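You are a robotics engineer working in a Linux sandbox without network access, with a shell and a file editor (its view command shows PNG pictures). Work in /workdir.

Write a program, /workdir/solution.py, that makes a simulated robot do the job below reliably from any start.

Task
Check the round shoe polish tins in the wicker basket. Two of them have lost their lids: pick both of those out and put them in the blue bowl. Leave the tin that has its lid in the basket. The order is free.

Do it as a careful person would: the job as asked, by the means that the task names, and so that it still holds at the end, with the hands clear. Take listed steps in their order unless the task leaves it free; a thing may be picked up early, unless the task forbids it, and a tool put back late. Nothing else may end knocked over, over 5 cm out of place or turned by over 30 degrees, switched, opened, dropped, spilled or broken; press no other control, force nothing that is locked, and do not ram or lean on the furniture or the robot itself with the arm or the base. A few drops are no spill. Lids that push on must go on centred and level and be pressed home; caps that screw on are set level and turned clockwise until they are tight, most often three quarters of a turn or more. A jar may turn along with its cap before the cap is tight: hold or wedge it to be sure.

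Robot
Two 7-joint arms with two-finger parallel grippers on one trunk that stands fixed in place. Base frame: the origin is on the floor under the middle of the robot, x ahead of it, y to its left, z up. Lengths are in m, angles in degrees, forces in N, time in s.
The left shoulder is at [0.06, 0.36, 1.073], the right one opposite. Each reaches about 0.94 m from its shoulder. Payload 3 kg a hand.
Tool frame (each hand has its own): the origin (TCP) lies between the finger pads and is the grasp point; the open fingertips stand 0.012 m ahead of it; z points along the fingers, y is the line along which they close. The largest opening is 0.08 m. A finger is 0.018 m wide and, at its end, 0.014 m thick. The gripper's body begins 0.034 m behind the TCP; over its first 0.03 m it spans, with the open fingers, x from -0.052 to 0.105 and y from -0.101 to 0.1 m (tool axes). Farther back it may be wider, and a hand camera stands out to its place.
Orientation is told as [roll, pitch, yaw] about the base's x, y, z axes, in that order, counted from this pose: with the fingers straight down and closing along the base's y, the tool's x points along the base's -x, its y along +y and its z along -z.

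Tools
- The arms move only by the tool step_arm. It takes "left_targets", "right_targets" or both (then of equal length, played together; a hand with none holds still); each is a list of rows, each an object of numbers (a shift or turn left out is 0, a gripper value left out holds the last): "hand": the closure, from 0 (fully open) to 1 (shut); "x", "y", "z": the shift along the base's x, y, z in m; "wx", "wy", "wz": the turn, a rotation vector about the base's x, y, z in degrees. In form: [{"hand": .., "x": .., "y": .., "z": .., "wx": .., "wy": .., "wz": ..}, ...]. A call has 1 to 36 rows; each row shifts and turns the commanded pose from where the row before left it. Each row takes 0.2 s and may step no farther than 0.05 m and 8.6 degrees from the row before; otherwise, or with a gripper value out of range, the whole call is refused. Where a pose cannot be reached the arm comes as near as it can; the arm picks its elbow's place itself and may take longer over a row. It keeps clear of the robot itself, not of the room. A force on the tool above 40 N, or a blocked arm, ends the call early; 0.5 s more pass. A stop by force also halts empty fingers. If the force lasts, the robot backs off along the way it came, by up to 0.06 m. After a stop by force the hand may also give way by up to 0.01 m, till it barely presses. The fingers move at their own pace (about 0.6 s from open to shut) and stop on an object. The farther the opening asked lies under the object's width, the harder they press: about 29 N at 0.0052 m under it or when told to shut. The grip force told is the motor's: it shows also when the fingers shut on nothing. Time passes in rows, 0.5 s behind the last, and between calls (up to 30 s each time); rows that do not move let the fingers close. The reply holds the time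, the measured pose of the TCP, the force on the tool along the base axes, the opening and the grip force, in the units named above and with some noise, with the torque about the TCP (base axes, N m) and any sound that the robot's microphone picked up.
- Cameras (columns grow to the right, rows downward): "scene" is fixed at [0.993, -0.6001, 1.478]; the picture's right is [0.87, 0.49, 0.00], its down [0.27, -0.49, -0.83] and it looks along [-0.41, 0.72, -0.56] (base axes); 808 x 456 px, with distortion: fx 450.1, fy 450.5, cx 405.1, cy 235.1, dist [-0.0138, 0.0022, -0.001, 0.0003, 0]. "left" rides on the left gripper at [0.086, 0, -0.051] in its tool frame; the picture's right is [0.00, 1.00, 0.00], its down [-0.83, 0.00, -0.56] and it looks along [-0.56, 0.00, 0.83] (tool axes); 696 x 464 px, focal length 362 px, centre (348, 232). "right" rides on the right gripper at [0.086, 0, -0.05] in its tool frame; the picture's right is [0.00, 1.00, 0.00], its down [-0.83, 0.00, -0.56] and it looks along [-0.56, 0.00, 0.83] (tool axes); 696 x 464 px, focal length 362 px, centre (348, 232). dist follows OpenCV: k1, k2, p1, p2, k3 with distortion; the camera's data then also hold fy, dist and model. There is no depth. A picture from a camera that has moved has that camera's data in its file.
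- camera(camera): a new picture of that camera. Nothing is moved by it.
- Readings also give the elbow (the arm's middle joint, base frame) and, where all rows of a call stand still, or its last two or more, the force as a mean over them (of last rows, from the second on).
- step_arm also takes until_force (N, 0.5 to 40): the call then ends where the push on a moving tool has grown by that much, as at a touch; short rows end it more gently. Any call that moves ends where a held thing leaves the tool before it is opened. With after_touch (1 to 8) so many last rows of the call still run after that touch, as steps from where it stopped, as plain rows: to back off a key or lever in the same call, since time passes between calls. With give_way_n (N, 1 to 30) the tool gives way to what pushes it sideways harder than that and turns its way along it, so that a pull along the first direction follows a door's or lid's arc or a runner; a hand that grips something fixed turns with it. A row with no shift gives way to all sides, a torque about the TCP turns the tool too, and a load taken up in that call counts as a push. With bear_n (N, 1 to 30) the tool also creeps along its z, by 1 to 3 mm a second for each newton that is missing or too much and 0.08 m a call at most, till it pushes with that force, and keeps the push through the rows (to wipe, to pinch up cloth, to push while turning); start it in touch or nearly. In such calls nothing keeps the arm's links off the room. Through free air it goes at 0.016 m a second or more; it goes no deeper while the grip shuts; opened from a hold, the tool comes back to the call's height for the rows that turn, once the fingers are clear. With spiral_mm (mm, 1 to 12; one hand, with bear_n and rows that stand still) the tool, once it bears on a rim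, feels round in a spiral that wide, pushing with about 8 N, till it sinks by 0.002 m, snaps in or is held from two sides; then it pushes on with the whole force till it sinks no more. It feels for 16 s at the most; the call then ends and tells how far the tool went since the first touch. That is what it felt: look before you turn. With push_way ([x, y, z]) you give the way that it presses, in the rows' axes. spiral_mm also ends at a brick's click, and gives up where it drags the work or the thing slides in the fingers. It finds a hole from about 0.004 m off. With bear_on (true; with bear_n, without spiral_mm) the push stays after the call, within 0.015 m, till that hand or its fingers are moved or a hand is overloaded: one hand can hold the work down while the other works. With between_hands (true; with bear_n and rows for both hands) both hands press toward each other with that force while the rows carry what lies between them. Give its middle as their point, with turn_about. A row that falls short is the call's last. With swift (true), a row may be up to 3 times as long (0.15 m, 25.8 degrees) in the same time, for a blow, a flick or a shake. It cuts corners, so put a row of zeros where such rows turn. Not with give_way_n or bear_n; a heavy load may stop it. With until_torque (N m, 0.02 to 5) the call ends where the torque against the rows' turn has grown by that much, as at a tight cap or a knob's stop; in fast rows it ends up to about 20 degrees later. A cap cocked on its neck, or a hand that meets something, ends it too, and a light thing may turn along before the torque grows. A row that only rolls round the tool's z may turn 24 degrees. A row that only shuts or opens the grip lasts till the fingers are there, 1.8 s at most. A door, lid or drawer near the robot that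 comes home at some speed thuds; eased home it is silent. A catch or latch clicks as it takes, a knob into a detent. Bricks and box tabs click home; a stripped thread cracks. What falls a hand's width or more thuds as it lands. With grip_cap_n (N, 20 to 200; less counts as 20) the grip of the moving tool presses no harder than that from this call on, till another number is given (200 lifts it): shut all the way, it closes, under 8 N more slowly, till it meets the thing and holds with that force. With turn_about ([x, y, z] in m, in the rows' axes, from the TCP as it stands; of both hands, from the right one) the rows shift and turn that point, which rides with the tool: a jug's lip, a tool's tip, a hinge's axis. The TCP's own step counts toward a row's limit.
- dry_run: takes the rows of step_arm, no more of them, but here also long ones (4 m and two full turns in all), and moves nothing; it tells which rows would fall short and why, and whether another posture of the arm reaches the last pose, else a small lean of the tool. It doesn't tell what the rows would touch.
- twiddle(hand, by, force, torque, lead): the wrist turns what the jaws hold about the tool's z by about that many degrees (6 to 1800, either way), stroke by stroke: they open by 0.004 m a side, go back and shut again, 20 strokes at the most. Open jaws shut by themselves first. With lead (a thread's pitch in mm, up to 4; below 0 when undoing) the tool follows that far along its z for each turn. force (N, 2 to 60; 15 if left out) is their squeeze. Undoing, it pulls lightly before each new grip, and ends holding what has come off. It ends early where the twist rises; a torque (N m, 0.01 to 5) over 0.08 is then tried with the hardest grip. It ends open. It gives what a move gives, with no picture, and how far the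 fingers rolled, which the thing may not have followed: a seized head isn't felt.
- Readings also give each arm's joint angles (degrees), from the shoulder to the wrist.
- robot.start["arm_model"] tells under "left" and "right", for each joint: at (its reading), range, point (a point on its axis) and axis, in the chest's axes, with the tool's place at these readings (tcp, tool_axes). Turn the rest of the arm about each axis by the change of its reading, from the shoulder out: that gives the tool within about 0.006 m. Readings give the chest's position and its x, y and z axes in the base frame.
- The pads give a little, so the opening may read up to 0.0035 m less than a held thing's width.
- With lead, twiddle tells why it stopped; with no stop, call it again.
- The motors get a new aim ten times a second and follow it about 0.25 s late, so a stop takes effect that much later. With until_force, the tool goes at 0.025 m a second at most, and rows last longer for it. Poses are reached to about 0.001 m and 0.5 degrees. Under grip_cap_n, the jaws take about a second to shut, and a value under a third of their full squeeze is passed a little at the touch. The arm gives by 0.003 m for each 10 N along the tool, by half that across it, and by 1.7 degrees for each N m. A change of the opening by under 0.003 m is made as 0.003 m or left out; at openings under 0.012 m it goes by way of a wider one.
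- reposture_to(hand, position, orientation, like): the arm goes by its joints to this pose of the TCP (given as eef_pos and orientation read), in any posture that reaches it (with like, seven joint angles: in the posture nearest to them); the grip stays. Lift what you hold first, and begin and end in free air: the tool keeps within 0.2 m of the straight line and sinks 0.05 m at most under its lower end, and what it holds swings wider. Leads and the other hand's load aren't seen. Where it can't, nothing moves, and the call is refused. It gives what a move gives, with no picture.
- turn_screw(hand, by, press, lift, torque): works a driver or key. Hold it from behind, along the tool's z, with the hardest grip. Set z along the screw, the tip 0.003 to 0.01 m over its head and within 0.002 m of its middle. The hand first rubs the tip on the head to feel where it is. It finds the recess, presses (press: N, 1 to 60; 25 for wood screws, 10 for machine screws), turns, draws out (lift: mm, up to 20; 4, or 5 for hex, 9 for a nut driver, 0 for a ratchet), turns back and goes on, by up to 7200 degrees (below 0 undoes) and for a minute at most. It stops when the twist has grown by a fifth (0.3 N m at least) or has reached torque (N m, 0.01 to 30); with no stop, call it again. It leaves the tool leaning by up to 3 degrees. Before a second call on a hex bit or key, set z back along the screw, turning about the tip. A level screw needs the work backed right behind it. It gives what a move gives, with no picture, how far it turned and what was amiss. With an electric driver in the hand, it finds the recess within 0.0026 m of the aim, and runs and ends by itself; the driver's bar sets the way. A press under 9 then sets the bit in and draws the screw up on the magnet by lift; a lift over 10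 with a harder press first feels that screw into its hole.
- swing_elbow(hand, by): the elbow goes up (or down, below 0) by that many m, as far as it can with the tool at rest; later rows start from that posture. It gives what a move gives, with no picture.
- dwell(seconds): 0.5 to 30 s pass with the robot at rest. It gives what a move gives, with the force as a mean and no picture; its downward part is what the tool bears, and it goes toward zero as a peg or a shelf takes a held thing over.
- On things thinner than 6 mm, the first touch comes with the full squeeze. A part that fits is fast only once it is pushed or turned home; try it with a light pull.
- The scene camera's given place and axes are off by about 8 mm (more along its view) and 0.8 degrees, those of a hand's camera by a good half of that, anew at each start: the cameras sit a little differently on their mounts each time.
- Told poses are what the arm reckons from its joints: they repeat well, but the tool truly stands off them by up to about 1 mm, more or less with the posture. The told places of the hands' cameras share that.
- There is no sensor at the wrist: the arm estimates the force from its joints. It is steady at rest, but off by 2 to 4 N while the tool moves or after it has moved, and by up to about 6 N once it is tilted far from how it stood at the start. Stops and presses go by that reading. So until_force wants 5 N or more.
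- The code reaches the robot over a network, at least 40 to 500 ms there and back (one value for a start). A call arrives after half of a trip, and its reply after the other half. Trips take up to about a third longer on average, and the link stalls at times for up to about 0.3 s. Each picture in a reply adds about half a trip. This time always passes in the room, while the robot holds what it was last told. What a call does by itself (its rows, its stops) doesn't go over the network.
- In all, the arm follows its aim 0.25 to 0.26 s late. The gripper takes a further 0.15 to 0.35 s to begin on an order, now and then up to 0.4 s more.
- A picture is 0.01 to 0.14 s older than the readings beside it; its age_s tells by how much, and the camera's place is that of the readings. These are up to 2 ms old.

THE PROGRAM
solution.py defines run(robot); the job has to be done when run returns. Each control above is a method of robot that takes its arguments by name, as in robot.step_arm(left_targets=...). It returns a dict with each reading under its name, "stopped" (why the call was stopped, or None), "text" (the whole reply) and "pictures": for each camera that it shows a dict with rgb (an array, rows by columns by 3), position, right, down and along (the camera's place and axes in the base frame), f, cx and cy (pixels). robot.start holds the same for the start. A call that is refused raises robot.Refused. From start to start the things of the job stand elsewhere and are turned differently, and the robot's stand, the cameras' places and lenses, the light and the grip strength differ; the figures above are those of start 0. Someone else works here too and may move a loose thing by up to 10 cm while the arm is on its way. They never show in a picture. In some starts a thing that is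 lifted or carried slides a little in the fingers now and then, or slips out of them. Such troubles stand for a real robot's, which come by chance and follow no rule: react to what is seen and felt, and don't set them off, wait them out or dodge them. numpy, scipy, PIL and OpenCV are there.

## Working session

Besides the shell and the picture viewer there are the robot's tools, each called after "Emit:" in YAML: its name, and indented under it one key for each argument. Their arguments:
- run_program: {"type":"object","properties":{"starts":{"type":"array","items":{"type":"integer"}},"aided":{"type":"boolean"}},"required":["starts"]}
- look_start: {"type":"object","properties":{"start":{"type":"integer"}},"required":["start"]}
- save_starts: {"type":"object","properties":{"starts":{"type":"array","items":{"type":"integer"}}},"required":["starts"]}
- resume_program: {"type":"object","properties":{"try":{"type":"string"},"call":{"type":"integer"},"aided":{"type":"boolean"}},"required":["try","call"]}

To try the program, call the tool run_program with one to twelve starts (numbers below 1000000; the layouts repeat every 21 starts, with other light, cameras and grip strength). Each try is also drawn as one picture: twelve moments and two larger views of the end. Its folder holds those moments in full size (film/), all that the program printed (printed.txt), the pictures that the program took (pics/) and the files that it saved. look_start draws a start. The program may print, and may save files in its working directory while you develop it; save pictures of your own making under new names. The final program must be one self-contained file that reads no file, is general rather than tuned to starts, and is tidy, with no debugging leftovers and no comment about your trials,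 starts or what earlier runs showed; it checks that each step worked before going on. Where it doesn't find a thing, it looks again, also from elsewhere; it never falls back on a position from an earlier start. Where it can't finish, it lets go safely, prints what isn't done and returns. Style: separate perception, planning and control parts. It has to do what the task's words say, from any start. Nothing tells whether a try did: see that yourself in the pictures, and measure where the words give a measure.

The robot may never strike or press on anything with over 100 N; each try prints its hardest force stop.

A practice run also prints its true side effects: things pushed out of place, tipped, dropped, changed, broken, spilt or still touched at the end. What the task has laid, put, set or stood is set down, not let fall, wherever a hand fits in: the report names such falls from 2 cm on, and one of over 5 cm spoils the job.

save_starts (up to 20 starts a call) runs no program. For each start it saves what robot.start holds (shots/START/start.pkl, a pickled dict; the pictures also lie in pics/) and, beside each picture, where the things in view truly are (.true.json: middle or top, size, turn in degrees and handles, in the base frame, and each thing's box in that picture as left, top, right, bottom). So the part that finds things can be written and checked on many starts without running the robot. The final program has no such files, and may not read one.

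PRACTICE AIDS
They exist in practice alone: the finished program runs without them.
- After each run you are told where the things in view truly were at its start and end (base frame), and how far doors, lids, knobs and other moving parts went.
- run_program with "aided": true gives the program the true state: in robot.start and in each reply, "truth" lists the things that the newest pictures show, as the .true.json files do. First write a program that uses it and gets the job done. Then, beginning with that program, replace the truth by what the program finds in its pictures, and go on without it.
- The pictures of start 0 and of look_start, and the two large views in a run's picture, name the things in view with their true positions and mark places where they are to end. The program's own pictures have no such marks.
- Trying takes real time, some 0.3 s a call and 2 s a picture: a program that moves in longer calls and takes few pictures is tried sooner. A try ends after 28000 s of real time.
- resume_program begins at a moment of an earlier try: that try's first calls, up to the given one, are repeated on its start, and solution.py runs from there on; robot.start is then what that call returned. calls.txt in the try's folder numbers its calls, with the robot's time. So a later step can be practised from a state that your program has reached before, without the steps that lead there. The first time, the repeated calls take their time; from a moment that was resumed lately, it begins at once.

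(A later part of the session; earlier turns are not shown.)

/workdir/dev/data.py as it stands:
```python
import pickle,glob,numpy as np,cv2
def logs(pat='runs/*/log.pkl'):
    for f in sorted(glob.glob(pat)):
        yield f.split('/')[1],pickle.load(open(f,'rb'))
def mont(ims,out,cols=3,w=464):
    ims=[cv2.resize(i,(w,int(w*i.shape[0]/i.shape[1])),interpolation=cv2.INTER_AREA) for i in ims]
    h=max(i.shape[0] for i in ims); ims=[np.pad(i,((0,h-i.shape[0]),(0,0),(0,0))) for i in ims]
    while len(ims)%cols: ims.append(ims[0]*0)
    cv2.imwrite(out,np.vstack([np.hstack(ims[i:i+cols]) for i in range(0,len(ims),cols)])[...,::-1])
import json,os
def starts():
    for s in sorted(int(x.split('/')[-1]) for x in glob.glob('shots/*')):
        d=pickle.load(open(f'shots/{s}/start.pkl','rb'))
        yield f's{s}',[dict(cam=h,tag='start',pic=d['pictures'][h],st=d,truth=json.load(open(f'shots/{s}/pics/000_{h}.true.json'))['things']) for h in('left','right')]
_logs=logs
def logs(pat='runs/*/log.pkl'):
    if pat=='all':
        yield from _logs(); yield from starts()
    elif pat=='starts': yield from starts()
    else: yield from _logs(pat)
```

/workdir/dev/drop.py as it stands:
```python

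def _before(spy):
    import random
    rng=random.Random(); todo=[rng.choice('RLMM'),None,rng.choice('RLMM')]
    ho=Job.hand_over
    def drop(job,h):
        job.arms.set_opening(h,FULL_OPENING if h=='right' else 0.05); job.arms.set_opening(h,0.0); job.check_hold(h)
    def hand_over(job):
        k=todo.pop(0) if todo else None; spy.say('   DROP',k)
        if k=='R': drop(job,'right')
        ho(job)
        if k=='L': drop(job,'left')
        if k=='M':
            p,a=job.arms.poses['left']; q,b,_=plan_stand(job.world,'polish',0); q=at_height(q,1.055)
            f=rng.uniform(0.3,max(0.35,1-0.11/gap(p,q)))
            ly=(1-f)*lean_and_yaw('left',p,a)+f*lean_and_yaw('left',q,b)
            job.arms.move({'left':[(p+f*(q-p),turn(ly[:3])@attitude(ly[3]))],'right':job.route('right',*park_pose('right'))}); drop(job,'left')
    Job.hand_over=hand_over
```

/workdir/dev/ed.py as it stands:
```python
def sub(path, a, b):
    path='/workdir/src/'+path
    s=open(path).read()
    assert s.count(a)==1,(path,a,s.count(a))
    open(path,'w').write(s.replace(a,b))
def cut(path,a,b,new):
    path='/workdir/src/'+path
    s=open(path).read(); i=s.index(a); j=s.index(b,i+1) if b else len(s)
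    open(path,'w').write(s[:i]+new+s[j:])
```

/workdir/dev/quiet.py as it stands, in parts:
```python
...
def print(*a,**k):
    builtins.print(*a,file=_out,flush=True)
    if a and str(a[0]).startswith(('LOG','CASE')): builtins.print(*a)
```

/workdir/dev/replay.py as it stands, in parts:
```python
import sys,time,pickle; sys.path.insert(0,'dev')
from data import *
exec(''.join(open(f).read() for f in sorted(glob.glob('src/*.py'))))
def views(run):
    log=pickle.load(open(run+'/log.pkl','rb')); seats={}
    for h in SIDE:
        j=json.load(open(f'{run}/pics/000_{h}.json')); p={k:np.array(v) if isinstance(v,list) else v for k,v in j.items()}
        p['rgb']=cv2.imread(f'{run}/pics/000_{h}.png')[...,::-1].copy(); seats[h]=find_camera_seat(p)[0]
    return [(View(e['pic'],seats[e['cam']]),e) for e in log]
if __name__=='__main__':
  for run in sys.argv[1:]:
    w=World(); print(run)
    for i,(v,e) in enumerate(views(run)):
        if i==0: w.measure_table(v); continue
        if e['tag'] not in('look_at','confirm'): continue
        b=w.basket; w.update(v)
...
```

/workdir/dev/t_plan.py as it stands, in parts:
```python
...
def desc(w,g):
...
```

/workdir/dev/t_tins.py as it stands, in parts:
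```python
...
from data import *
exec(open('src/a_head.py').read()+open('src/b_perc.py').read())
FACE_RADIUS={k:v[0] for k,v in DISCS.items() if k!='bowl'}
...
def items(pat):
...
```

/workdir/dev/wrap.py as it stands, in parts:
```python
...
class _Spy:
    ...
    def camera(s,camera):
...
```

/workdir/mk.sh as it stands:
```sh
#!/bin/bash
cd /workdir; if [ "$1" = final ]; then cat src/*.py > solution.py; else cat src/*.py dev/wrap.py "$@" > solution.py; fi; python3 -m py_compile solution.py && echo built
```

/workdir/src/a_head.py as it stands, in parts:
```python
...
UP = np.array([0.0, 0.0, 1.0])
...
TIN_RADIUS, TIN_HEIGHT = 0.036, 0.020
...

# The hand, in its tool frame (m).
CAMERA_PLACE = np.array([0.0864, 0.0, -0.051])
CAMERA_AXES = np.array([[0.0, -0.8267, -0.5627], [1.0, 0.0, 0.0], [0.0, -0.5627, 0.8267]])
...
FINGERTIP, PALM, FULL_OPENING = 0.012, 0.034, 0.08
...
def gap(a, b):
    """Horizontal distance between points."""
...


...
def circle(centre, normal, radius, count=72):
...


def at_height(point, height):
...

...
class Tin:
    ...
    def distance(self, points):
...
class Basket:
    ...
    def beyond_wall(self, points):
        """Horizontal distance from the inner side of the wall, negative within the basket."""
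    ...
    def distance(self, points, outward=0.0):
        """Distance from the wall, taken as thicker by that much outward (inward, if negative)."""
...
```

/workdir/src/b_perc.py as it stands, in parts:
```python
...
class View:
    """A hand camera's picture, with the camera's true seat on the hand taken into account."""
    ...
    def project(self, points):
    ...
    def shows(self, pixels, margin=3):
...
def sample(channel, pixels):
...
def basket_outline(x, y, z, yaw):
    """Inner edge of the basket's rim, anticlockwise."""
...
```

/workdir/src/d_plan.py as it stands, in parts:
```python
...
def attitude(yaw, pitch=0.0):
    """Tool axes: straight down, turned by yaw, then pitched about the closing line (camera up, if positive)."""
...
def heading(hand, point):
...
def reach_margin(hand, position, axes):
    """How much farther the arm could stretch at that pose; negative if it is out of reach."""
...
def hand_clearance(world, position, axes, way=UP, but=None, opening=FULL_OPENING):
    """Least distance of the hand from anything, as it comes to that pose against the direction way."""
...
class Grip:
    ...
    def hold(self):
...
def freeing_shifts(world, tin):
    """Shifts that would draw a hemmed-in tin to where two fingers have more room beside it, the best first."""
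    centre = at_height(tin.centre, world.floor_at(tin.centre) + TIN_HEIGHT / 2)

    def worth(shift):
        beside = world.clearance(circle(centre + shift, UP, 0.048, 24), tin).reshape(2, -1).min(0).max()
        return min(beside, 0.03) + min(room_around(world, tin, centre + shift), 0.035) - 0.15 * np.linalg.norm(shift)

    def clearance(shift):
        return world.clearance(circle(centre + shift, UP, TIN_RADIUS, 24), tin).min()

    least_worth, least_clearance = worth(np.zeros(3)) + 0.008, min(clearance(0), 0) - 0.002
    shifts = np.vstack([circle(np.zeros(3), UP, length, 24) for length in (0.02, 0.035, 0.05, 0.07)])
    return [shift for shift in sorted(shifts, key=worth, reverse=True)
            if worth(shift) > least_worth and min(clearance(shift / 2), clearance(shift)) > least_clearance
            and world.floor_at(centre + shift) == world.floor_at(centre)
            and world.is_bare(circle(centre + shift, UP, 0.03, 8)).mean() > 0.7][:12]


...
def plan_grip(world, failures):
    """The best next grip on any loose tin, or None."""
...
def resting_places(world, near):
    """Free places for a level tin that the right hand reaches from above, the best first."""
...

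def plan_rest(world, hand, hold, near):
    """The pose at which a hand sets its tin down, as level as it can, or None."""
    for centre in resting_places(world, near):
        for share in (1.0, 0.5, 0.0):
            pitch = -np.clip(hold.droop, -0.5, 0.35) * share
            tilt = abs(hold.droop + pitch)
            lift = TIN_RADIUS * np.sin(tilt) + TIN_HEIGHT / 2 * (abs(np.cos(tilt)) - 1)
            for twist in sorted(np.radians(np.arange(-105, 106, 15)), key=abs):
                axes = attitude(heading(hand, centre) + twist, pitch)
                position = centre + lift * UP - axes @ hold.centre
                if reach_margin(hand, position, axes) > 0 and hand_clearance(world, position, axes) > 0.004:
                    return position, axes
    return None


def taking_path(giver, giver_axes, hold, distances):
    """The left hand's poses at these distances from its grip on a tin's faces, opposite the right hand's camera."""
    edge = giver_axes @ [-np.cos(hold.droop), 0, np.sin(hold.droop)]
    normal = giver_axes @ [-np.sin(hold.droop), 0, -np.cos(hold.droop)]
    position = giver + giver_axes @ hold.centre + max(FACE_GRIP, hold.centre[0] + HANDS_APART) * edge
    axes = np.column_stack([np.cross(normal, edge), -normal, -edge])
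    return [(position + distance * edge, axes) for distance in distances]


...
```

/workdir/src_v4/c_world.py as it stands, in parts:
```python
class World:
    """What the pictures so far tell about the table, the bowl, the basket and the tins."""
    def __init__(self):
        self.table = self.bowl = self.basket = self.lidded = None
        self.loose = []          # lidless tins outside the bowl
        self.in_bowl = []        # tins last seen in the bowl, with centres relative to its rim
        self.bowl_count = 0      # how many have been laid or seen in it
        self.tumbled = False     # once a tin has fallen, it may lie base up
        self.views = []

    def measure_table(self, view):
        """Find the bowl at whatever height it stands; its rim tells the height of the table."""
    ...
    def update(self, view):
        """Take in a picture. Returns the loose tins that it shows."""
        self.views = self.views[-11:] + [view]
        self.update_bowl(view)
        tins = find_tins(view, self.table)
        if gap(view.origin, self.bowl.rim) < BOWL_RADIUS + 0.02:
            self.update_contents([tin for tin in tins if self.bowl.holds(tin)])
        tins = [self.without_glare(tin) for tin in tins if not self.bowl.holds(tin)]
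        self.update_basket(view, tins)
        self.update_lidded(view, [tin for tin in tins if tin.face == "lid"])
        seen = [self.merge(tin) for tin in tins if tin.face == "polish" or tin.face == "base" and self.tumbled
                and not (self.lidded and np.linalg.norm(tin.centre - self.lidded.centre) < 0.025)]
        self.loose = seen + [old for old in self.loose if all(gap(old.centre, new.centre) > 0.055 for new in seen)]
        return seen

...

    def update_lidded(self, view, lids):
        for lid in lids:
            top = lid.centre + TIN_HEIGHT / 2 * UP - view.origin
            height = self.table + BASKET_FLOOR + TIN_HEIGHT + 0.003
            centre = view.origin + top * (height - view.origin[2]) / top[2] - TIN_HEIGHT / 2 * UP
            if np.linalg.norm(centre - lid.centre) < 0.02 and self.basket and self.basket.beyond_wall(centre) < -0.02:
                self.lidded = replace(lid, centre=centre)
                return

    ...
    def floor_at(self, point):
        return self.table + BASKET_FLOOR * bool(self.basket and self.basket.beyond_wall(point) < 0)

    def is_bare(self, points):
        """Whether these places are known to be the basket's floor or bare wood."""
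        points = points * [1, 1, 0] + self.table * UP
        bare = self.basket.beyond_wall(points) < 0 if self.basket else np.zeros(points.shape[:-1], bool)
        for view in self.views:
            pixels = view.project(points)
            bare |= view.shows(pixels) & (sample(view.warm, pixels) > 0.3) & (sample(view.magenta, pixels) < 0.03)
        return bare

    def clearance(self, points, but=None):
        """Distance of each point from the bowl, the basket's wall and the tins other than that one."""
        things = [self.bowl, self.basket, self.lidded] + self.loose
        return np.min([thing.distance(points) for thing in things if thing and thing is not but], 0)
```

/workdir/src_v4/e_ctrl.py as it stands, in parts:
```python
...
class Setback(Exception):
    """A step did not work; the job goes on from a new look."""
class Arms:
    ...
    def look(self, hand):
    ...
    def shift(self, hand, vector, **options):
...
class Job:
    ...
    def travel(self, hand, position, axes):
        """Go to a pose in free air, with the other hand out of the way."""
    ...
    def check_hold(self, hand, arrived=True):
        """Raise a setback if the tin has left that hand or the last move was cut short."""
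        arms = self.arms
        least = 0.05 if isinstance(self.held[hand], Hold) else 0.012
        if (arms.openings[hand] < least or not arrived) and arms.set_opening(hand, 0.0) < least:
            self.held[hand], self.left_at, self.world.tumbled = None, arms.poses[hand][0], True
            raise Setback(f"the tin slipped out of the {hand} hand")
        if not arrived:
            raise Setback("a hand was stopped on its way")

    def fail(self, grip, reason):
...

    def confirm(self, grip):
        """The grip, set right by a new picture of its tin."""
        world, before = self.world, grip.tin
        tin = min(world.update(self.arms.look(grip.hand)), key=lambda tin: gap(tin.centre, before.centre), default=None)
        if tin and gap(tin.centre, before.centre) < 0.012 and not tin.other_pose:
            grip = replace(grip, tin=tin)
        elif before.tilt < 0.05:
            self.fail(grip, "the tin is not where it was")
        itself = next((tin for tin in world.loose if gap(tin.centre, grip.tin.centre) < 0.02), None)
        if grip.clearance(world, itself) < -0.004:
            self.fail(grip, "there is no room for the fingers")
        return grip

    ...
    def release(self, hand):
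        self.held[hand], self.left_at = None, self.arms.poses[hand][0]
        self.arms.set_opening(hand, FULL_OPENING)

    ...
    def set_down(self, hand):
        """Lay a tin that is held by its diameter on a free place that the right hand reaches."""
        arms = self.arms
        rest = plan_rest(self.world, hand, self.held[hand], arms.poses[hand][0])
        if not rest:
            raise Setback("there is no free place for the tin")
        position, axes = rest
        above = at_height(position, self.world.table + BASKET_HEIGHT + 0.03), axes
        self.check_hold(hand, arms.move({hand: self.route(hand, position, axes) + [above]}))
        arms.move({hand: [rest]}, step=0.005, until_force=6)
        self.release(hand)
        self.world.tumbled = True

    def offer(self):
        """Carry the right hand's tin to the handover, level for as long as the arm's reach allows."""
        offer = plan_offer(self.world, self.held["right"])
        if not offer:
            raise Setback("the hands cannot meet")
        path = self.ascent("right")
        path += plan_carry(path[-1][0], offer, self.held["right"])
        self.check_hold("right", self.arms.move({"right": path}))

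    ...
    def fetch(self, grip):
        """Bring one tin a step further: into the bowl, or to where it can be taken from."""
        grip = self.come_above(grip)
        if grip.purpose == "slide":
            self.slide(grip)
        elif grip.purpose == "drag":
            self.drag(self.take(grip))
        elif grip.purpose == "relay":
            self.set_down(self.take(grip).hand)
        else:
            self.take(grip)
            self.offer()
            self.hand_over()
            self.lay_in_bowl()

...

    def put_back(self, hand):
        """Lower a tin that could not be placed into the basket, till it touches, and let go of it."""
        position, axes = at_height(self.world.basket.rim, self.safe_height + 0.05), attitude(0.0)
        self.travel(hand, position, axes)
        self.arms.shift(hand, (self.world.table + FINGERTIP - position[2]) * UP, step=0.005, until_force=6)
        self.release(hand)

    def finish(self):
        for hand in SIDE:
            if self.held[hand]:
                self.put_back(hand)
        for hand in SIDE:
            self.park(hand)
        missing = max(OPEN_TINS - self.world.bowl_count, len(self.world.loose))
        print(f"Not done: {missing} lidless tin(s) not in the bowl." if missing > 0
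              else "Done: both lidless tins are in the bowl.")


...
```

View /tmp/m.png

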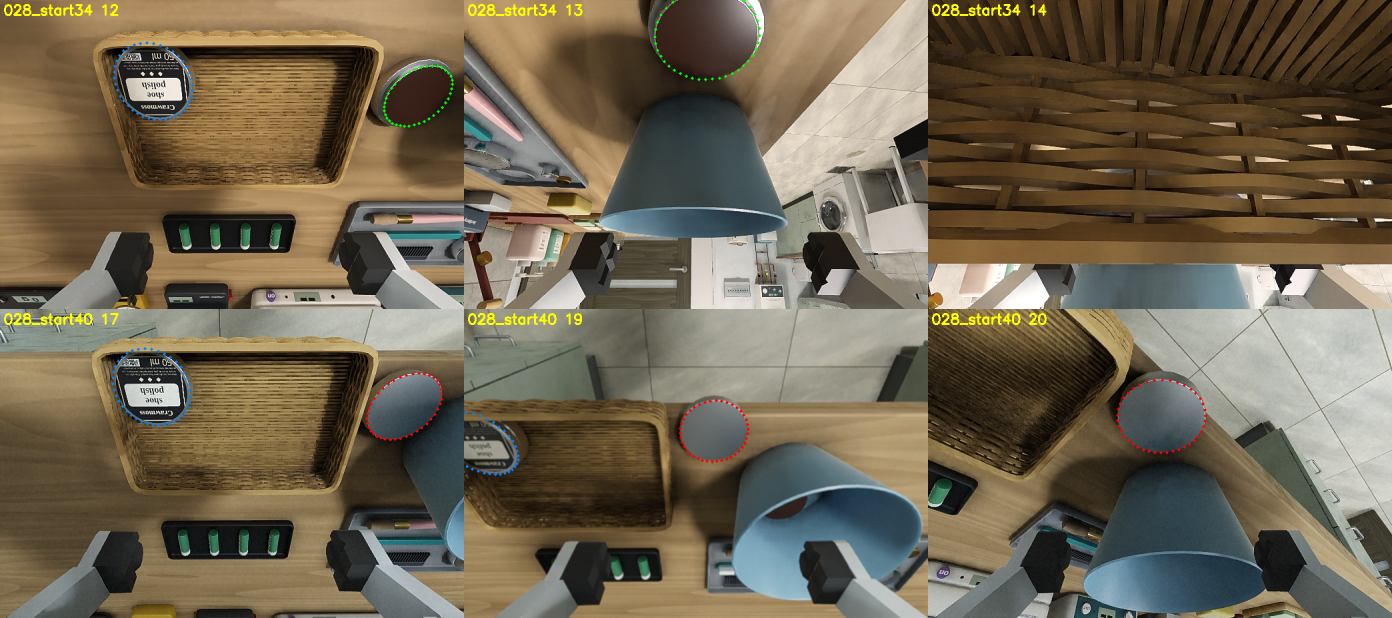

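```bash
cd /workdir; python3 - <<'E'
import sys; sys.path.insert(0,'dev')
from ed import *
sub('c_world.py','''        self.views = []
''','''        self.bare = np.zeros(MAP_CELLS, bool)   # where the table's top has been seen
''')
sub('c_world.py','''        self.views = self.views[-11:] + [view]
''','')
sub('c_world.py','''        self.update_lidded(view,''','''        self.update_bare(view)
        self.update_lidded(view,''')
sub('c_world.py','''    def update_lidded(self''','''    def update_bare(self, view):
        """Map the bare wood that the picture shows from above; the wicker has the same colour."""
        cells = np.moveaxis(np.indices((*MAP_CELLS, 1)), 0, -1)[:, :, 0]
        places = at_height(MAP_CORNER, self.table) + MAP_CELL * cells
        pixels = view.project(places)
        wood = view.shows(pixels) & (gap(places, view.origin) < 1.3 * (view.origin[2] - self.table))
        wood &= (sample(view.warm, pixels) > 0.35) & (sample(view.magenta, pixels) < 0.03)
        if self.basket:
            self.bare[wood] |= self.in_sight(view, places[wood])

    def update_lidded(self''')
cut('c_world.py','    def is_bare','    def clearance','''    def in_sight(self, view, points):
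        """Which of these points neither the bowl nor the basket's wall hides from the camera."""
        rays = np.linspace(points, view.origin, 70)[1:]
        return ((self.bowl.distance(rays) > 0) & (self.basket.distance(rays) > 0.003)).all(0)

    def is_bare(self, points):
        """Whether these places are known to be the basket's floor or bare wood."""
        cells = np.clip(np.round((points[:, :2] - MAP_CORNER) / MAP_CELL), 0, np.array(MAP_CELLS) - 1).astype(int)
        return self.bare[tuple(cells.T)] | (self.basket.beyond_wall(points) < 0)

''')
sub('a_head.py','''
# The hand, in''','''MAP_CORNER, MAP_CELL, MAP_CELLS = np.array([0.2, -0.8]), 0.005, (200, 320)

# The hand, in''')
E
cat > dev/t_bare.py <<'E'
from replay import *
ims=[]
for run in sys.argv[1:]:
    V=views('runs/'+run); w=World(); t0=time.time(); n=0
    for i,(v,e) in enumerate(V[:22]):
        if i==0: w.measure_table(v); continue
        if e['tag'] in('look_at','confirm'): w.update(v); n+=1
    im=np.repeat(w.bare[...,None]*np.uint8(200),3,2); im=cv2.resize(im,None,fx=2,fy=2,interpolation=0)
    def P(p): return tuple(np.round((p[:2]-MAP_CORNER)/MAP_CELL*2).astype(int)[::-1])
    for p in basket_outline(*w.basket.rim,w.basket.yaw): cv2.circle(im,P(p),1,(255,128,0),-1)
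    cv2.circle(im,P(w.bowl.rim),34,(0,128,255),1)
    im=im[80:340,90:554].copy(); cv2.putText(im,run,(5,16),0,0.5,(255,255,0),1); ims.append(im); print(run,n,round((time.time()-t0)/n,2))
mont(ims,'/tmp/m.png')
E
OMP_NUM_THREADS=1 python3 dev/t_bare.py 028_start{25,27,29,32,34,36,38,40} 023_start{18,7,5,12}
```

```text
028_start25 17 0.49
028_start27 17 0.5
028_start29 18 0.52
028_start32 18 0.51
028_start34 16 0.51
028_start36 17 0.52
028_start38 18 0.5
028_start40 18 0.46
023_start18 17 0.51
023_start7 18 0.52
023_start5 19 0.5
023_start12 17 0.49
```

View /tmp/m.png

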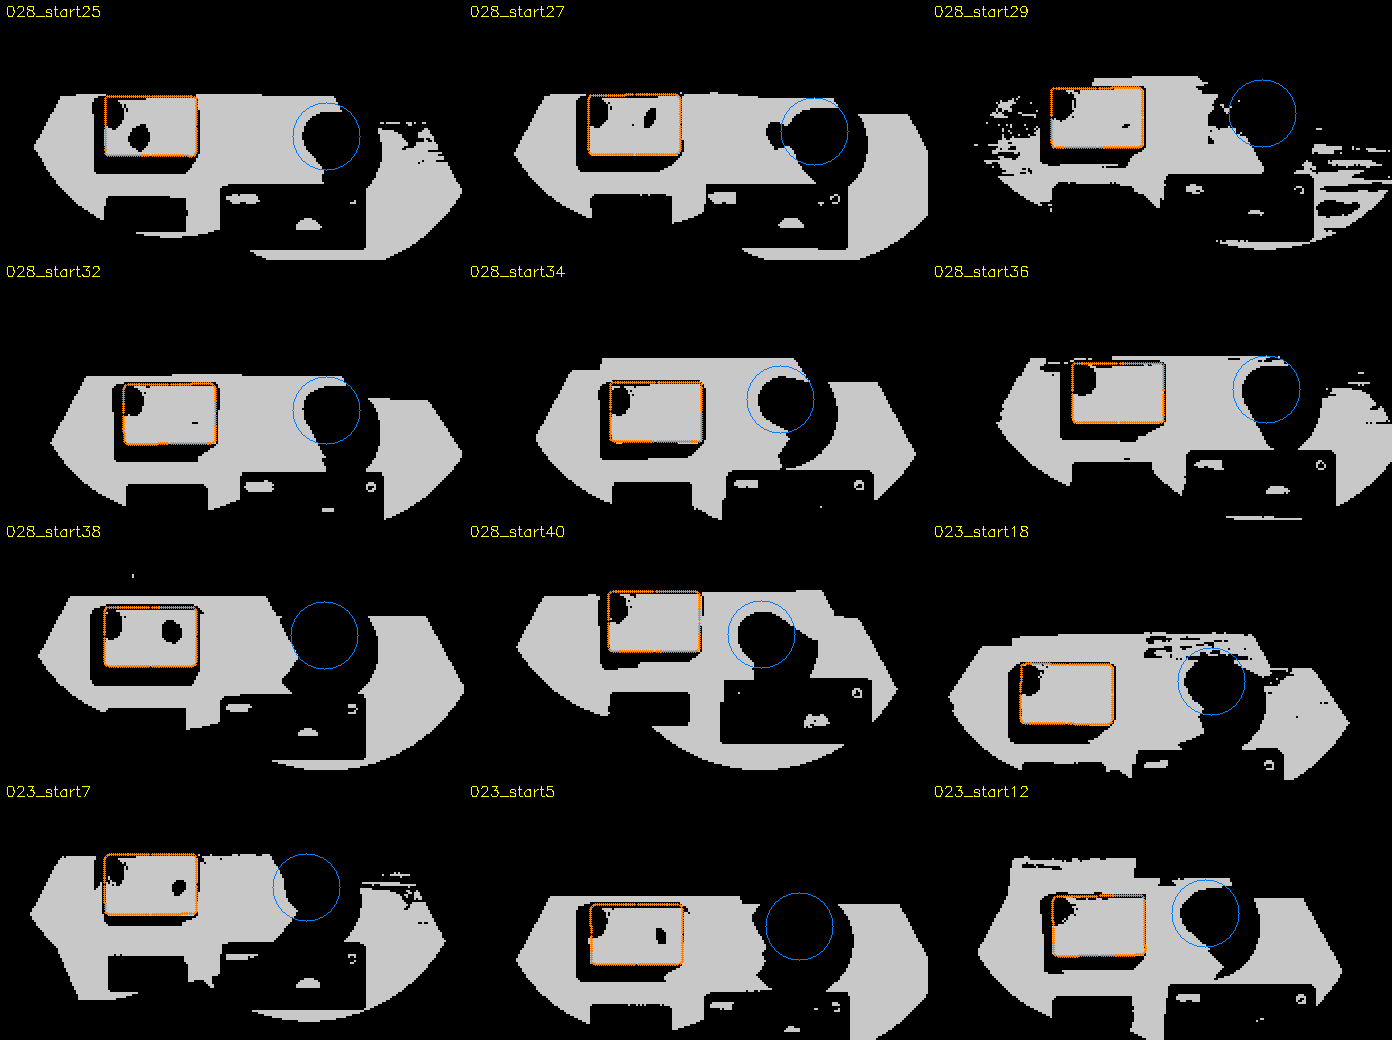

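```bash
cd /workdir; cat > /tmp/t.py <<'E'
import sys; sys.path.insert(0,'/workdir/dev')
from replay import *
for run in sorted(glob.glob('runs/028*')+glob.glob('runs/023*')+glob.glob('runs/020*')):
    V=views(run); w=World(); w.measure_table(V[0][0]); w.update(V[1][0]); w.update(V[2][0]); b=w.basket.rim
    o=[]
    for v in (V[0][0],V[2][0]):
        pts=at_height(b,0.86)+np.array([[x,y,0] for x in np.arange(-0.04,0.06,0.005) for y in np.arange(0.145,0.17,0.005)]) if v is V[2][0] else circle(at_height(w.bowl.rim,0.86),UP,0.16,200)
        p=v.project(pts); p=p[v.shows(p)]
        o+=[np.round(np.percentile(sample(v.warm,p),[20,50,80]),2),np.round(np.percentile(sample(v.magenta,p),[20,50,80]),2)]
    v=View({k:np.array(x) if isinstance(x,list) else x for k,x in json.load(open(run+'/pics/000_right.json')).items()}|{'rgb':cv2.imread(run+'/pics/000_right.png')[...,::-1].copy()})
    p=v.project(np.array([[x,y,0.86] for x in np.arange(0.45,0.56,0.005) for y in np.arange(-0.4,-0.1,0.01)])); p=p[v.shows(p)]
    print(run[5:],*o,'floor',np.round(np.percentile(sample(v.warm,p),[50,90]),2) if len(p) else '')
E
OMP_NUM_THREADS=1 python3 /tmp/t.py
```

```text
020_start1 [-0.36  0.41  0.57] [-0.14 -0.13 -0.12] [0.49 0.51 0.53] [-0.17 -0.16 -0.15] floor [0.13 0.16]
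020_start10 [-0.38  0.36  0.52] [-0.13 -0.12 -0.1 ] [0.44 0.47 0.51] [-0.15 -0.12 -0.11] floor [0.09 0.11]
020_start135 [-0.29  0.45  0.58] [-0.13 -0.12 -0.11] [0.44 0.47 0.52] [-0.19 -0.17 -0.16] floor [0.1  0.13]
020_start16 [-0.36  0.36  0.5 ] [-0.14 -0.13 -0.12] [0.45 0.48 0.51] [-0.14 -0.12 -0.12] floor [0.11 0.14]
020_start21 [-0.34  0.39  0.55] [-0.19 -0.17 -0.16] [0.59 0.62 0.65] [-0.17 -0.16 -0.15] floor [0.22 0.26]
020_start30 [-0.31  0.43  0.58] [-0.15 -0.14 -0.13] [0.55 0.59 0.64] [-0.16 -0.14 -0.13] floor [0.23 0.27]
020_start42 [-0.4   0.3   0.46] [-0.16 -0.14 -0.13] [0.46 0.49 0.52] [-0.17 -0.16 -0.15] floor [0.11 0.14]
020_start93 [-0.31  0.36  0.55] [-0.14 -0.13 -0.11] [0.53 0.56 0.62] [-0.14 -0.13 -0.12] floor [0.21 0.24]
023_start12 [-0.32  0.43  0.64] [-0.16 -0.15 -0.14] [0.48 0.52 0.54] [-0.18 -0.16 -0.15] floor [0.1  0.12]
023_start18 [-0.53 -0.41  0.44] [-0.19 -0.17 -0.14] [0.36 0.39 0.42] [-0.15 -0.13 -0.12] floor [0.02 0.04]
023_start2 [-0.44  0.28  0.44] [-0.16 -0.15 -0.13] [0.5  0.51 0.54] [-0.16 -0.14 -0.13] floor [0.1  0.14]
023_start3 [-0.39  0.36  0.51] [-0.17 -0.16 -0.14] [0.44 0.47 0.49] [-0.18 -0.17 -0.16] floor [0.05 0.09]
023_start5 [-0.38  0.4   0.5 ] [-0.17 -0.16 -0.15] [0.51 0.53 0.54] [-0.18 -0.17 -0.16] floor [0.14 0.17]
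023_start7 [-0.36  0.33  0.48] [-0.17 -0.16 -0.15] [0.42 0.47 0.5 ] [-0.14 -0.12 -0.11] floor [0.11 0.15]
028_start25 [-0.37  0.35  0.49] [-0.17 -0.15 -0.14] [0.42 0.46 0.49] [-0.18 -0.17 -0.16] floor [0.1  0.12]
028_start27 [-0.35  0.43  0.55] [-0.14 -0.13 -0.12] [0.53 0.56 0.59] [-0.15 -0.14 -0.13] floor [0.18 0.21]
028_start29 [-0.48  0.27  0.39] [-0.19 -0.17 -0.15] [0.28 0.3  0.31] [-0.19 -0.18 -0.17] floor [-0.07 -0.04]
028_start32 [-0.3   0.44  0.58] [-0.16 -0.14 -0.13] [0.51 0.54 0.56] [-0.23 -0.21 -0.2 ] floor [0.15 0.17]
028_start34 [-0.38  0.37  0.55] [-0.15 -0.13 -0.12] [0.53 0.54 0.58] [-0.15 -0.14 -0.13] floor [0.17 0.18]
028_start36 [-0.32  0.31  0.46] [-0.12 -0.1  -0.08] [0.31 0.33 0.35] [-0.17 -0.16 -0.14] floor [-0.04 -0.01]
028_start38 [-0.33  0.41  0.55] [-0.15 -0.14 -0.13] [0.51 0.53 0.56] [-0.16 -0.14 -0.13] floor [0.17 0.21]
028_start40 [-0.36  0.38  0.62] [-0.21 -0.16 -0.14] [0.45 0.47 0.49] [-0.17 -0.15 -0.13] floor [0.06 0.1 ]
```

```bash
cd /workdir; python3 - <<'E'
import sys; sys.path.insert(0,'dev')
from ed import *
cut('c_world.py','    def update_bare','    def update_lidded','''    def update_bare(self, view):
        """Map the places, seen from above, that have the colour of the table's top on either side of the basket."""
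        places = at_height(MAP_CORNER, self.table) + MAP_CELL * np.moveaxis(np.indices((*MAP_CELLS, 1))[..., 0], 0, -1)
        pixels = view.project(places)
        seen = view.shows(pixels) & (gap(places, view.origin) < 1.3 * (view.origin[2] - self.table))
        seen &= self.basket.beyond_wall(places) > 0
        seen[seen] = self.in_sight(view, places[seen])
        beside = seen & (np.abs(places[..., 0] - self.basket.rim[0] - 0.04) < 0.05)
        if beside.sum() > 200:
            warm, magenta = sample(view.warm, pixels), sample(view.magenta, pixels)
            self.bare |= seen & (warm > np.median(warm[beside]) - 0.18) & (magenta < np.median(magenta[beside]) + 0.12)

''')
sub('c_world.py','''        self.update_bare(view)
        self.update_lidded(view, [tin for tin in tins if tin.face == "lid"])
''','''        if self.basket:
            self.update_bare(view)
            self.update_lidded(view, [tin for tin in tins if tin.face == "lid"])
''')
sub('c_world.py','''< 0.02 and self.basket and self.basket.beyond_wall(centre) < -0.02:''','''< 0.02 and self.basket.beyond_wall(centre) < -0.02:''')
sub('c_world.py','''bool(self.basket and self.basket.beyond_wall(point) < 0)''','''bool(self.basket.beyond_wall(point) < 0)''')

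sub('d_plan.py','''    least_worth, least_clearance = worth''','''    def is_supported(shift):
        rim = circle(centre + shift, UP, 0.04, 16)
        return (world.floor_at(centre + shift) == world.floor_at(centre)
                and np.mean(world.is_bare(rim) | (gap(rim, centre) < 0.042)) > 0.85)

    least_worth, least_clearance = worth''')
sub('d_plan.py','''
            and world.floor_at(centre + shift) == world.floor_at(centre)
            and world.is_bare(circle(centre + shift, UP, 0.03, 8)).mean() > 0.7][:12]''','''
            and is_supported(shift)][:12]''')
cut('d_plan.py','def plan_rest','def taking_path','''def plan_rest(world, hand, hold, near):
    """The pose at which a hand sets its tin down, as level as it can, or None."""
    level = -np.clip(hold.droop, -0.5, 0.35)
    for centre, pitch in product(resting_places(world, near), (level, level / 2, 0.0, -0.17, -0.35)):
        tilt = abs(hold.droop + pitch)
        lift = TIN_RADIUS * np.sin(tilt) + TIN_HEIGHT / 2 * (abs(np.cos(tilt)) - 1)
        for twist in sorted(np.radians(np.arange(-105, 106, 15)), key=abs):
            axes = attitude(heading(hand, centre) + twist, pitch)
            position = centre + lift * UP - axes @ hold.centre
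            if reach_margin(hand, position, axes) > 0 and hand_clearance(world, position, axes) > 0.004:
                return position, axes
    return None


''')
cut('e_ctrl.py','    def confirm','        itself = next','''    def confirm(self, grip):
        """The grip, set right by a new picture of its tin."""
        world, before, view = self.world, grip.tin, self.arms.look(grip.hand)
        tin = min(world.update(view), key=lambda tin: gap(tin.centre, before.centre), default=None)
        face = circle(before.centre + TIN_HEIGHT / 2 * before.normal, before.normal, 0.03, 12)
        if tin and gap(tin.centre, before.centre) < 0.012 and not tin.other_pose:
            grip = replace(grip, tin=tin)
        elif before.tilt < 0.05 and world.in_sight(view, face).mean() > 0.5:
            self.fail(grip, "the tin is not where it was")
''')
sub('e_ctrl.py','''        if not rest:
            raise Setback("there is no free place for the tin")
''','''        if not rest:
            self.put_back(hand)
            return
''')
sub('e_ctrl.py','''        elif grip.purpose == "relay":
''','''        elif grip.purpose == "relay":
            if not plan_rest(self.world, grip.hand, grip.hold, grip.position):
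                self.fail(grip, "there is no free place for the tin")
''')
s=open('src/e_ctrl.py').read()
i=s.index('    def put_back'); j=s.index('    def finish')
s=s[:i]+s[j:]
s=s.replace('''    def offer(self):''','''    def put_back(self, hand):
        """Lower a tin that has no better place into the basket, till it touches, and let go of it."""
        position = at_height(self.world.basket.rim, self.safe_height + 0.05)
        self.travel(hand, position, attitude(heading(hand, position), -0.3))
        self.arms.shift(hand, (self.world.table + FINGERTIP - position[2]) * UP, step=0.005, until_force=6)
        self.release(hand)

    def offer(self):''')
s=s.replace('''        self.release(hand)
        self.world.tumbled = True
''','''        self.release(hand)
''').replace('''        self.held[hand], self.left_at = None, self.arms.poses[hand][0]
''','''        self.held[hand], self.left_at = None, self.arms.poses[hand][0]
''')
s=s.replace('''        arms = self.arms
        rest = plan_rest(''','''        arms, self.world.tumbled = self.arms, True
        rest = plan_rest(''')
open('src/e_ctrl.py','w').write(s)
E
OMP_NUM_THREADS=1 python3 dev/t_bare.py 028_start{25,27,29,32,34,36,38,40} 023_start{18,7} 020_start{21,30} | tail -2
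```

```text
020_start21 14 0.46
020_start30 19 0.45
```

View /tmp/m.png

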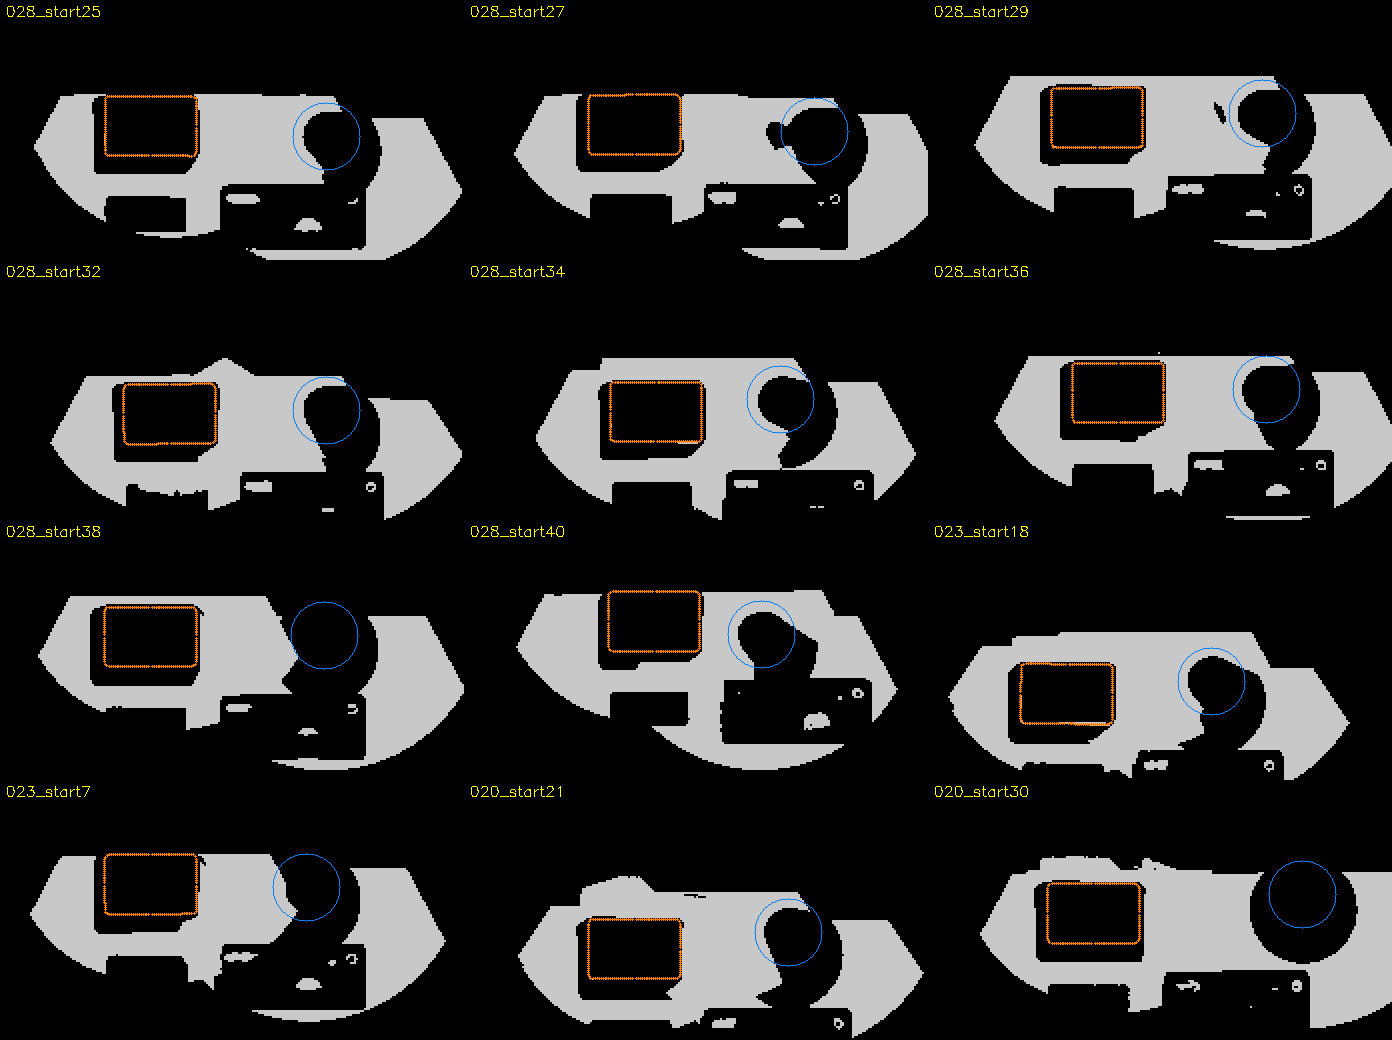

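```bash
cd /workdir; cat > /tmp/t.py <<'E'
import sys; sys.path.insert(0,'/workdir/dev')
from replay import *
ims=[]
for run in ('028_start32','020_start21','020_start30'):
    V=views('runs/'+run); w=World(); got=[]
    for i,(v,e) in enumerate(V[:22]):
        if i==0: w.measure_table(v); continue
        if e['tag'] in('look_at','confirm'):
            b=w.bare.copy(); w.update(v); new=np.argwhere(w.bare&~b)
            if len(new):
                P=np.c_[MAP_CORNER+MAP_CELL*new,np.full(len(new),w.table)]; im=e['pic']['rgb'].copy()
                for p in v.project(P): cv2.circle(im,tuple(np.round(p).astype(int)),1,(255,0,0),-1)
                cv2.putText(im,f'{run} {i} h{v.origin[2]-0.86:.2f}',(5,22),0,0.7,(255,255,0),2); got.append((P[:,0].min(),im))
    ims+=[g[1] for g in sorted(got,key=lambda g:g[0])[:3]]
mont(ims,'/tmp/m.png')
E
OMP_NUM_THREADS=1 python3 /tmp/t.py
```

```text
(no output)
```

View /tmp/m.png

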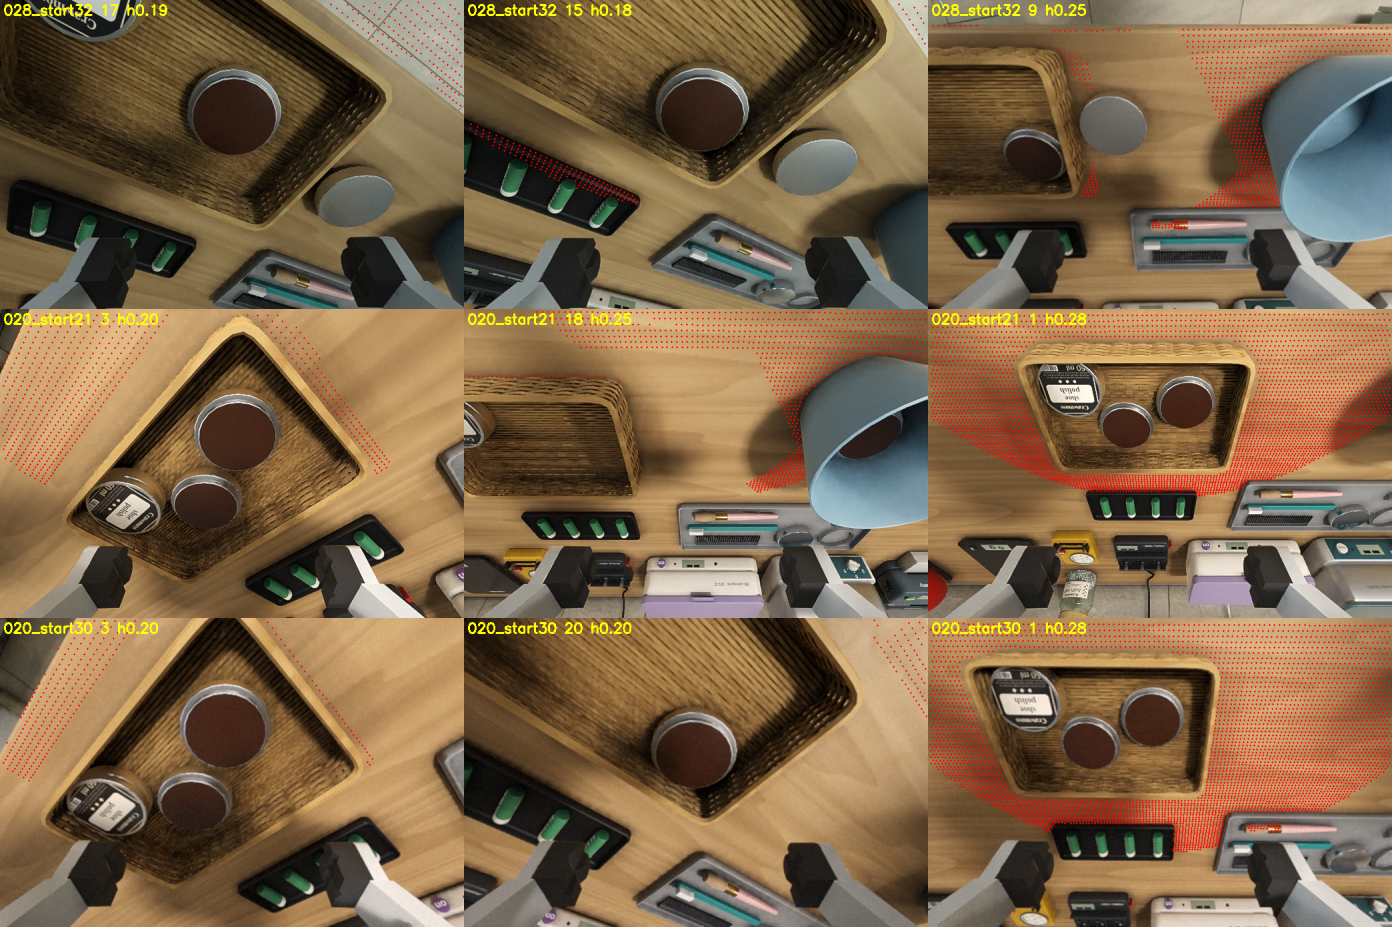

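```bash
cd /workdir; python3 - <<'E'
import sys; sys.path.insert(0,'dev')
from ed import *
cut('c_world.py','        if beside.sum() > 200','    def update_lidded','''        if beside.sum() > 500:
            warm, magenta = sample(view.warm, pixels), sample(view.magenta, pixels)
            self.bare |= seen & (warm > np.percentile(warm[beside], 70) - 0.2) & (magenta < 0)

''')
E
OMP_NUM_THREADS=1 python3 dev/t_bare.py 028_start{25,27,29,32,34,36,38,40} 023_start{18,7} 020_start{21,30} | tail -1
cat > /tmp/t.py <<'E'
import sys; sys.path.insert(0,'/workdir/dev')
from replay import *
from t_plan import desc
for run,stops in (('028_start40',[17,19]),('028_start34',[12,15,17]),('028_start32',[9,14]),('028_start27',[22]),('028_start36',[14])):
    V=views('runs/'+run); w=World(); w.measure_table(V[0][0]); w.tumbled=True
    for i,(v,e) in enumerate(V[:max(stops)+1]):
        if i in stops: w.loose=[]
        if i and e['tag'] in('look_at','confirm'): w.update(v)
        if i in stops:
            F=[]; print(run,i,[(t.face,np.round(t.centre,3)) for t in w.loose])
            for k in range(3):
                t0=time.time(); g=plan_grip(w,F); r=g and g.purpose=='relay' and plan_rest(w,g.hand,g.hold,g.position)
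                print('   ',desc(w,g),r and (np.round(r[0],3),round(np.degrees(np.arcsin(r[1][2,0])))),round(time.time()-t0,1)); F+=[g] if g else []
E
OMP_NUM_THREADS=1 python3 /tmp/t.py
```

```text
020_start30 19 0.48
028_start40 17 [('base', array([0.639, 0.075, 0.868]))]
    None None 1.8
    None None 1.9
    None None 1.9
028_start40 19 [('base', array([0.604, 0.069, 0.87 ]))]
    right offer rel[-49. 170.] yaw67 pitch-5 off6 cl-2.0 cost1.6  False 1.8
    right offer rel[-49. 170.] yaw67 pitch-5 off6 cl-2.0 cost1.6  False 1.7
    right offer rel[-49. 170.] yaw67 pitch-5 off6 cl-2.0 cost1.6  False 1.8
028_start34 12 [('polish', array([0.759, 0.087, 0.871]))]
    right offer rel[-22. 181.] yaw97 pitch-30 off6 cl3.6 cost4.4  False 0.2
    left slide rel[-22. 181.] yaw67 pitch-5 off18 cl5.3 cost8.7 [  3. -20.] False 0.4
    right offer rel[-22. 181.] yaw97 pitch-30 off6 cl3.6 cost4.4  False 0.8
028_start34 15 [('polish', array([0.759, 0.087, 0.871]))]
    left slide rel[-22. 181.] yaw82 pitch-12 off0 cl4.4 cost7.2 [ 28. -21.] False 0.3
    right offer rel[-22. 181.] yaw97 pitch-30 off6 cl2.6 cost4.4  False 0.6
    right slide rel[-22. 181.] yaw60 pitch-12 off18 cl4.1 cost9.1 [ 12. -16.] False 0.8
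028_start34 17 [('polish', array([0.761, 0.067, 0.87 ]))]
    left relay rel[-17. 163.] yaw83 pitch0 off-6 cl4.6 cost11.9  (array([ 0.78 , -0.052,  0.886]), -10) 0.9
    left relay rel[-17. 163.] yaw83 pitch0 off-6 cl4.6 cost11.9  (array([ 0.78 , -0.052,  0.886]), -10) 1.2
    right offer rel[-17. 163.] yaw97 pitch-20 off-6 cl-1.4 cost3.3  False 0.9
028_start32 9 [('polish', array([ 0.82 , -0.083,  0.874])), ('base', array([0.783, 0.013, 0.87 ]))]
    right offer rel[ -2. 163.] yaw90 pitch-12 off-6 cl6.9 cost2.5  False 0.3
    left slide rel[ -2. 163.] yaw-60 pitch-5 off0 cl13.1 cost5.7 [21. 28.] False 0.4
    right slide rel[35. 67.] yaw30 pitch-5 off0 cl8.4 cost5.6 [-39. -31.] False 0.4
028_start32 14 [('polish', array([ 0.82 , -0.081,  0.875])), ('base', array([0.802, 0.04 , 0.871]))]
    right slide rel[37. 70.] yaw37 pitch-5 off0 cl6.2 cost5.6 [-39. -31.] False 0.4
    right slide rel[37. 70.] yaw-30 pitch-5 off0 cl5.1 cost5.8 [-39. -31.] False 0.6
    left relay rel[ 19. 191.] yaw-38 pitch-5 off0 cl8.9 cost10.6  None 1.0
028_start27 22 [('base', array([0.741, 0.126, 0.871]))]
    right offer rel[ 31. 276.] yaw52 pitch-20 off0 cl8.8 cost2.2  False 0.1
    right offer rel[ 31. 276.] yaw82 pitch-20 off0 cl9.0 cost2.3  False 0.2
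    left relay rel[ 31. 276.] yaw-38 pitch0 off-6 cl8.5 cost11.0  (array([0.696, 0.029, 0.874]), 0) 0.8
028_start36 14 []
    None None 0.0
    None None 0.0
    None None 0.0
```

View /tmp/m.png

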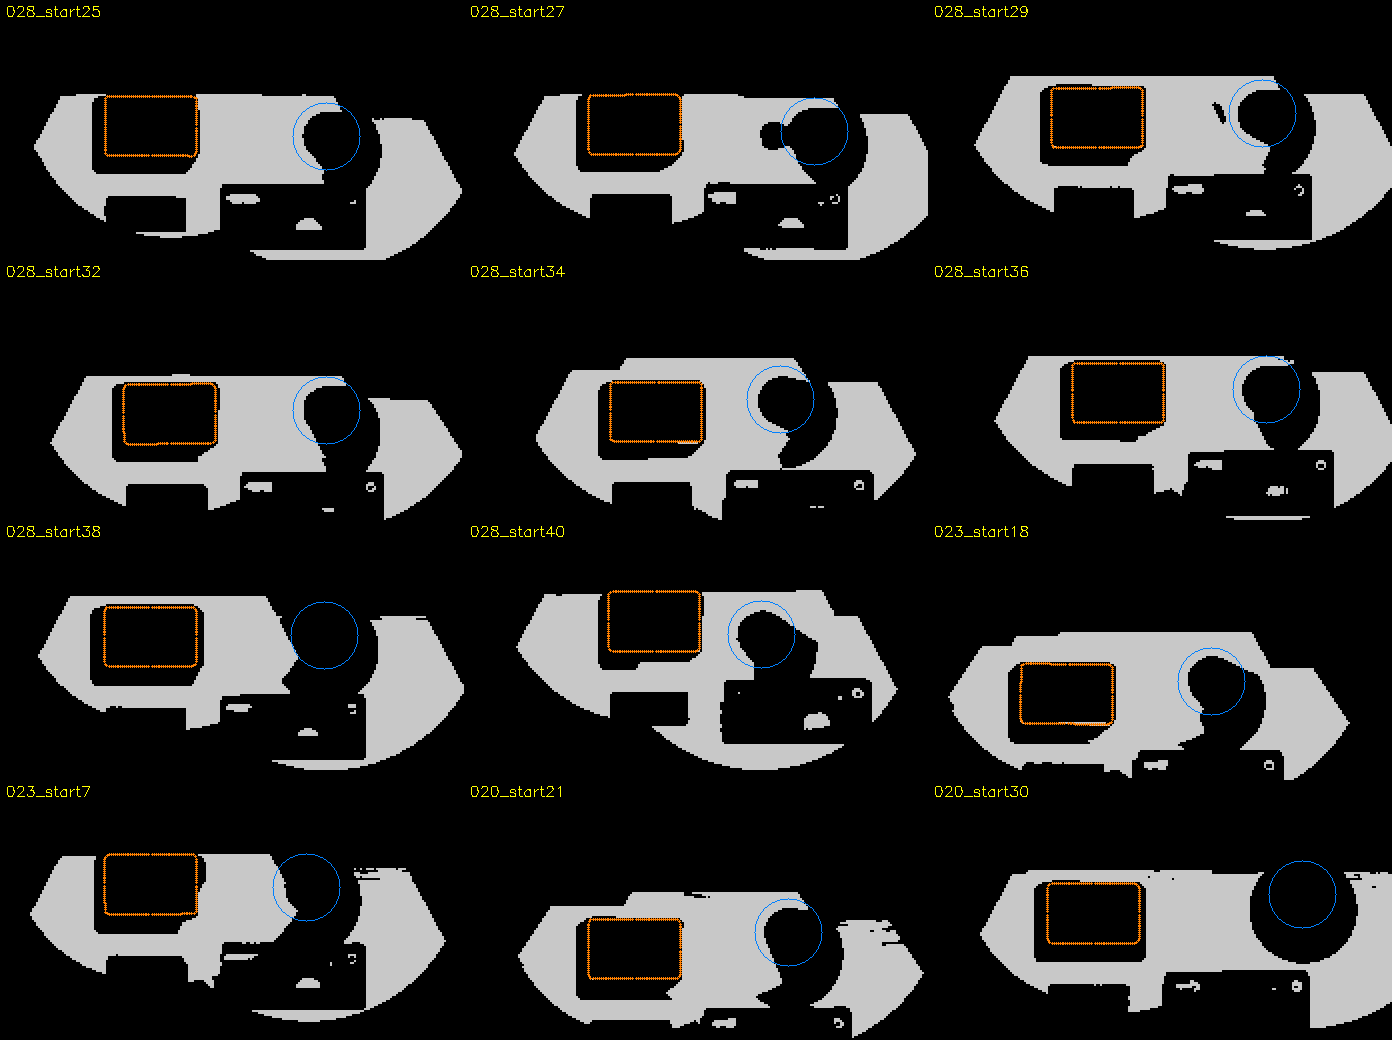

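```bash
cd /workdir; ./mk.sh dev/drop.py
```

```text
built
```

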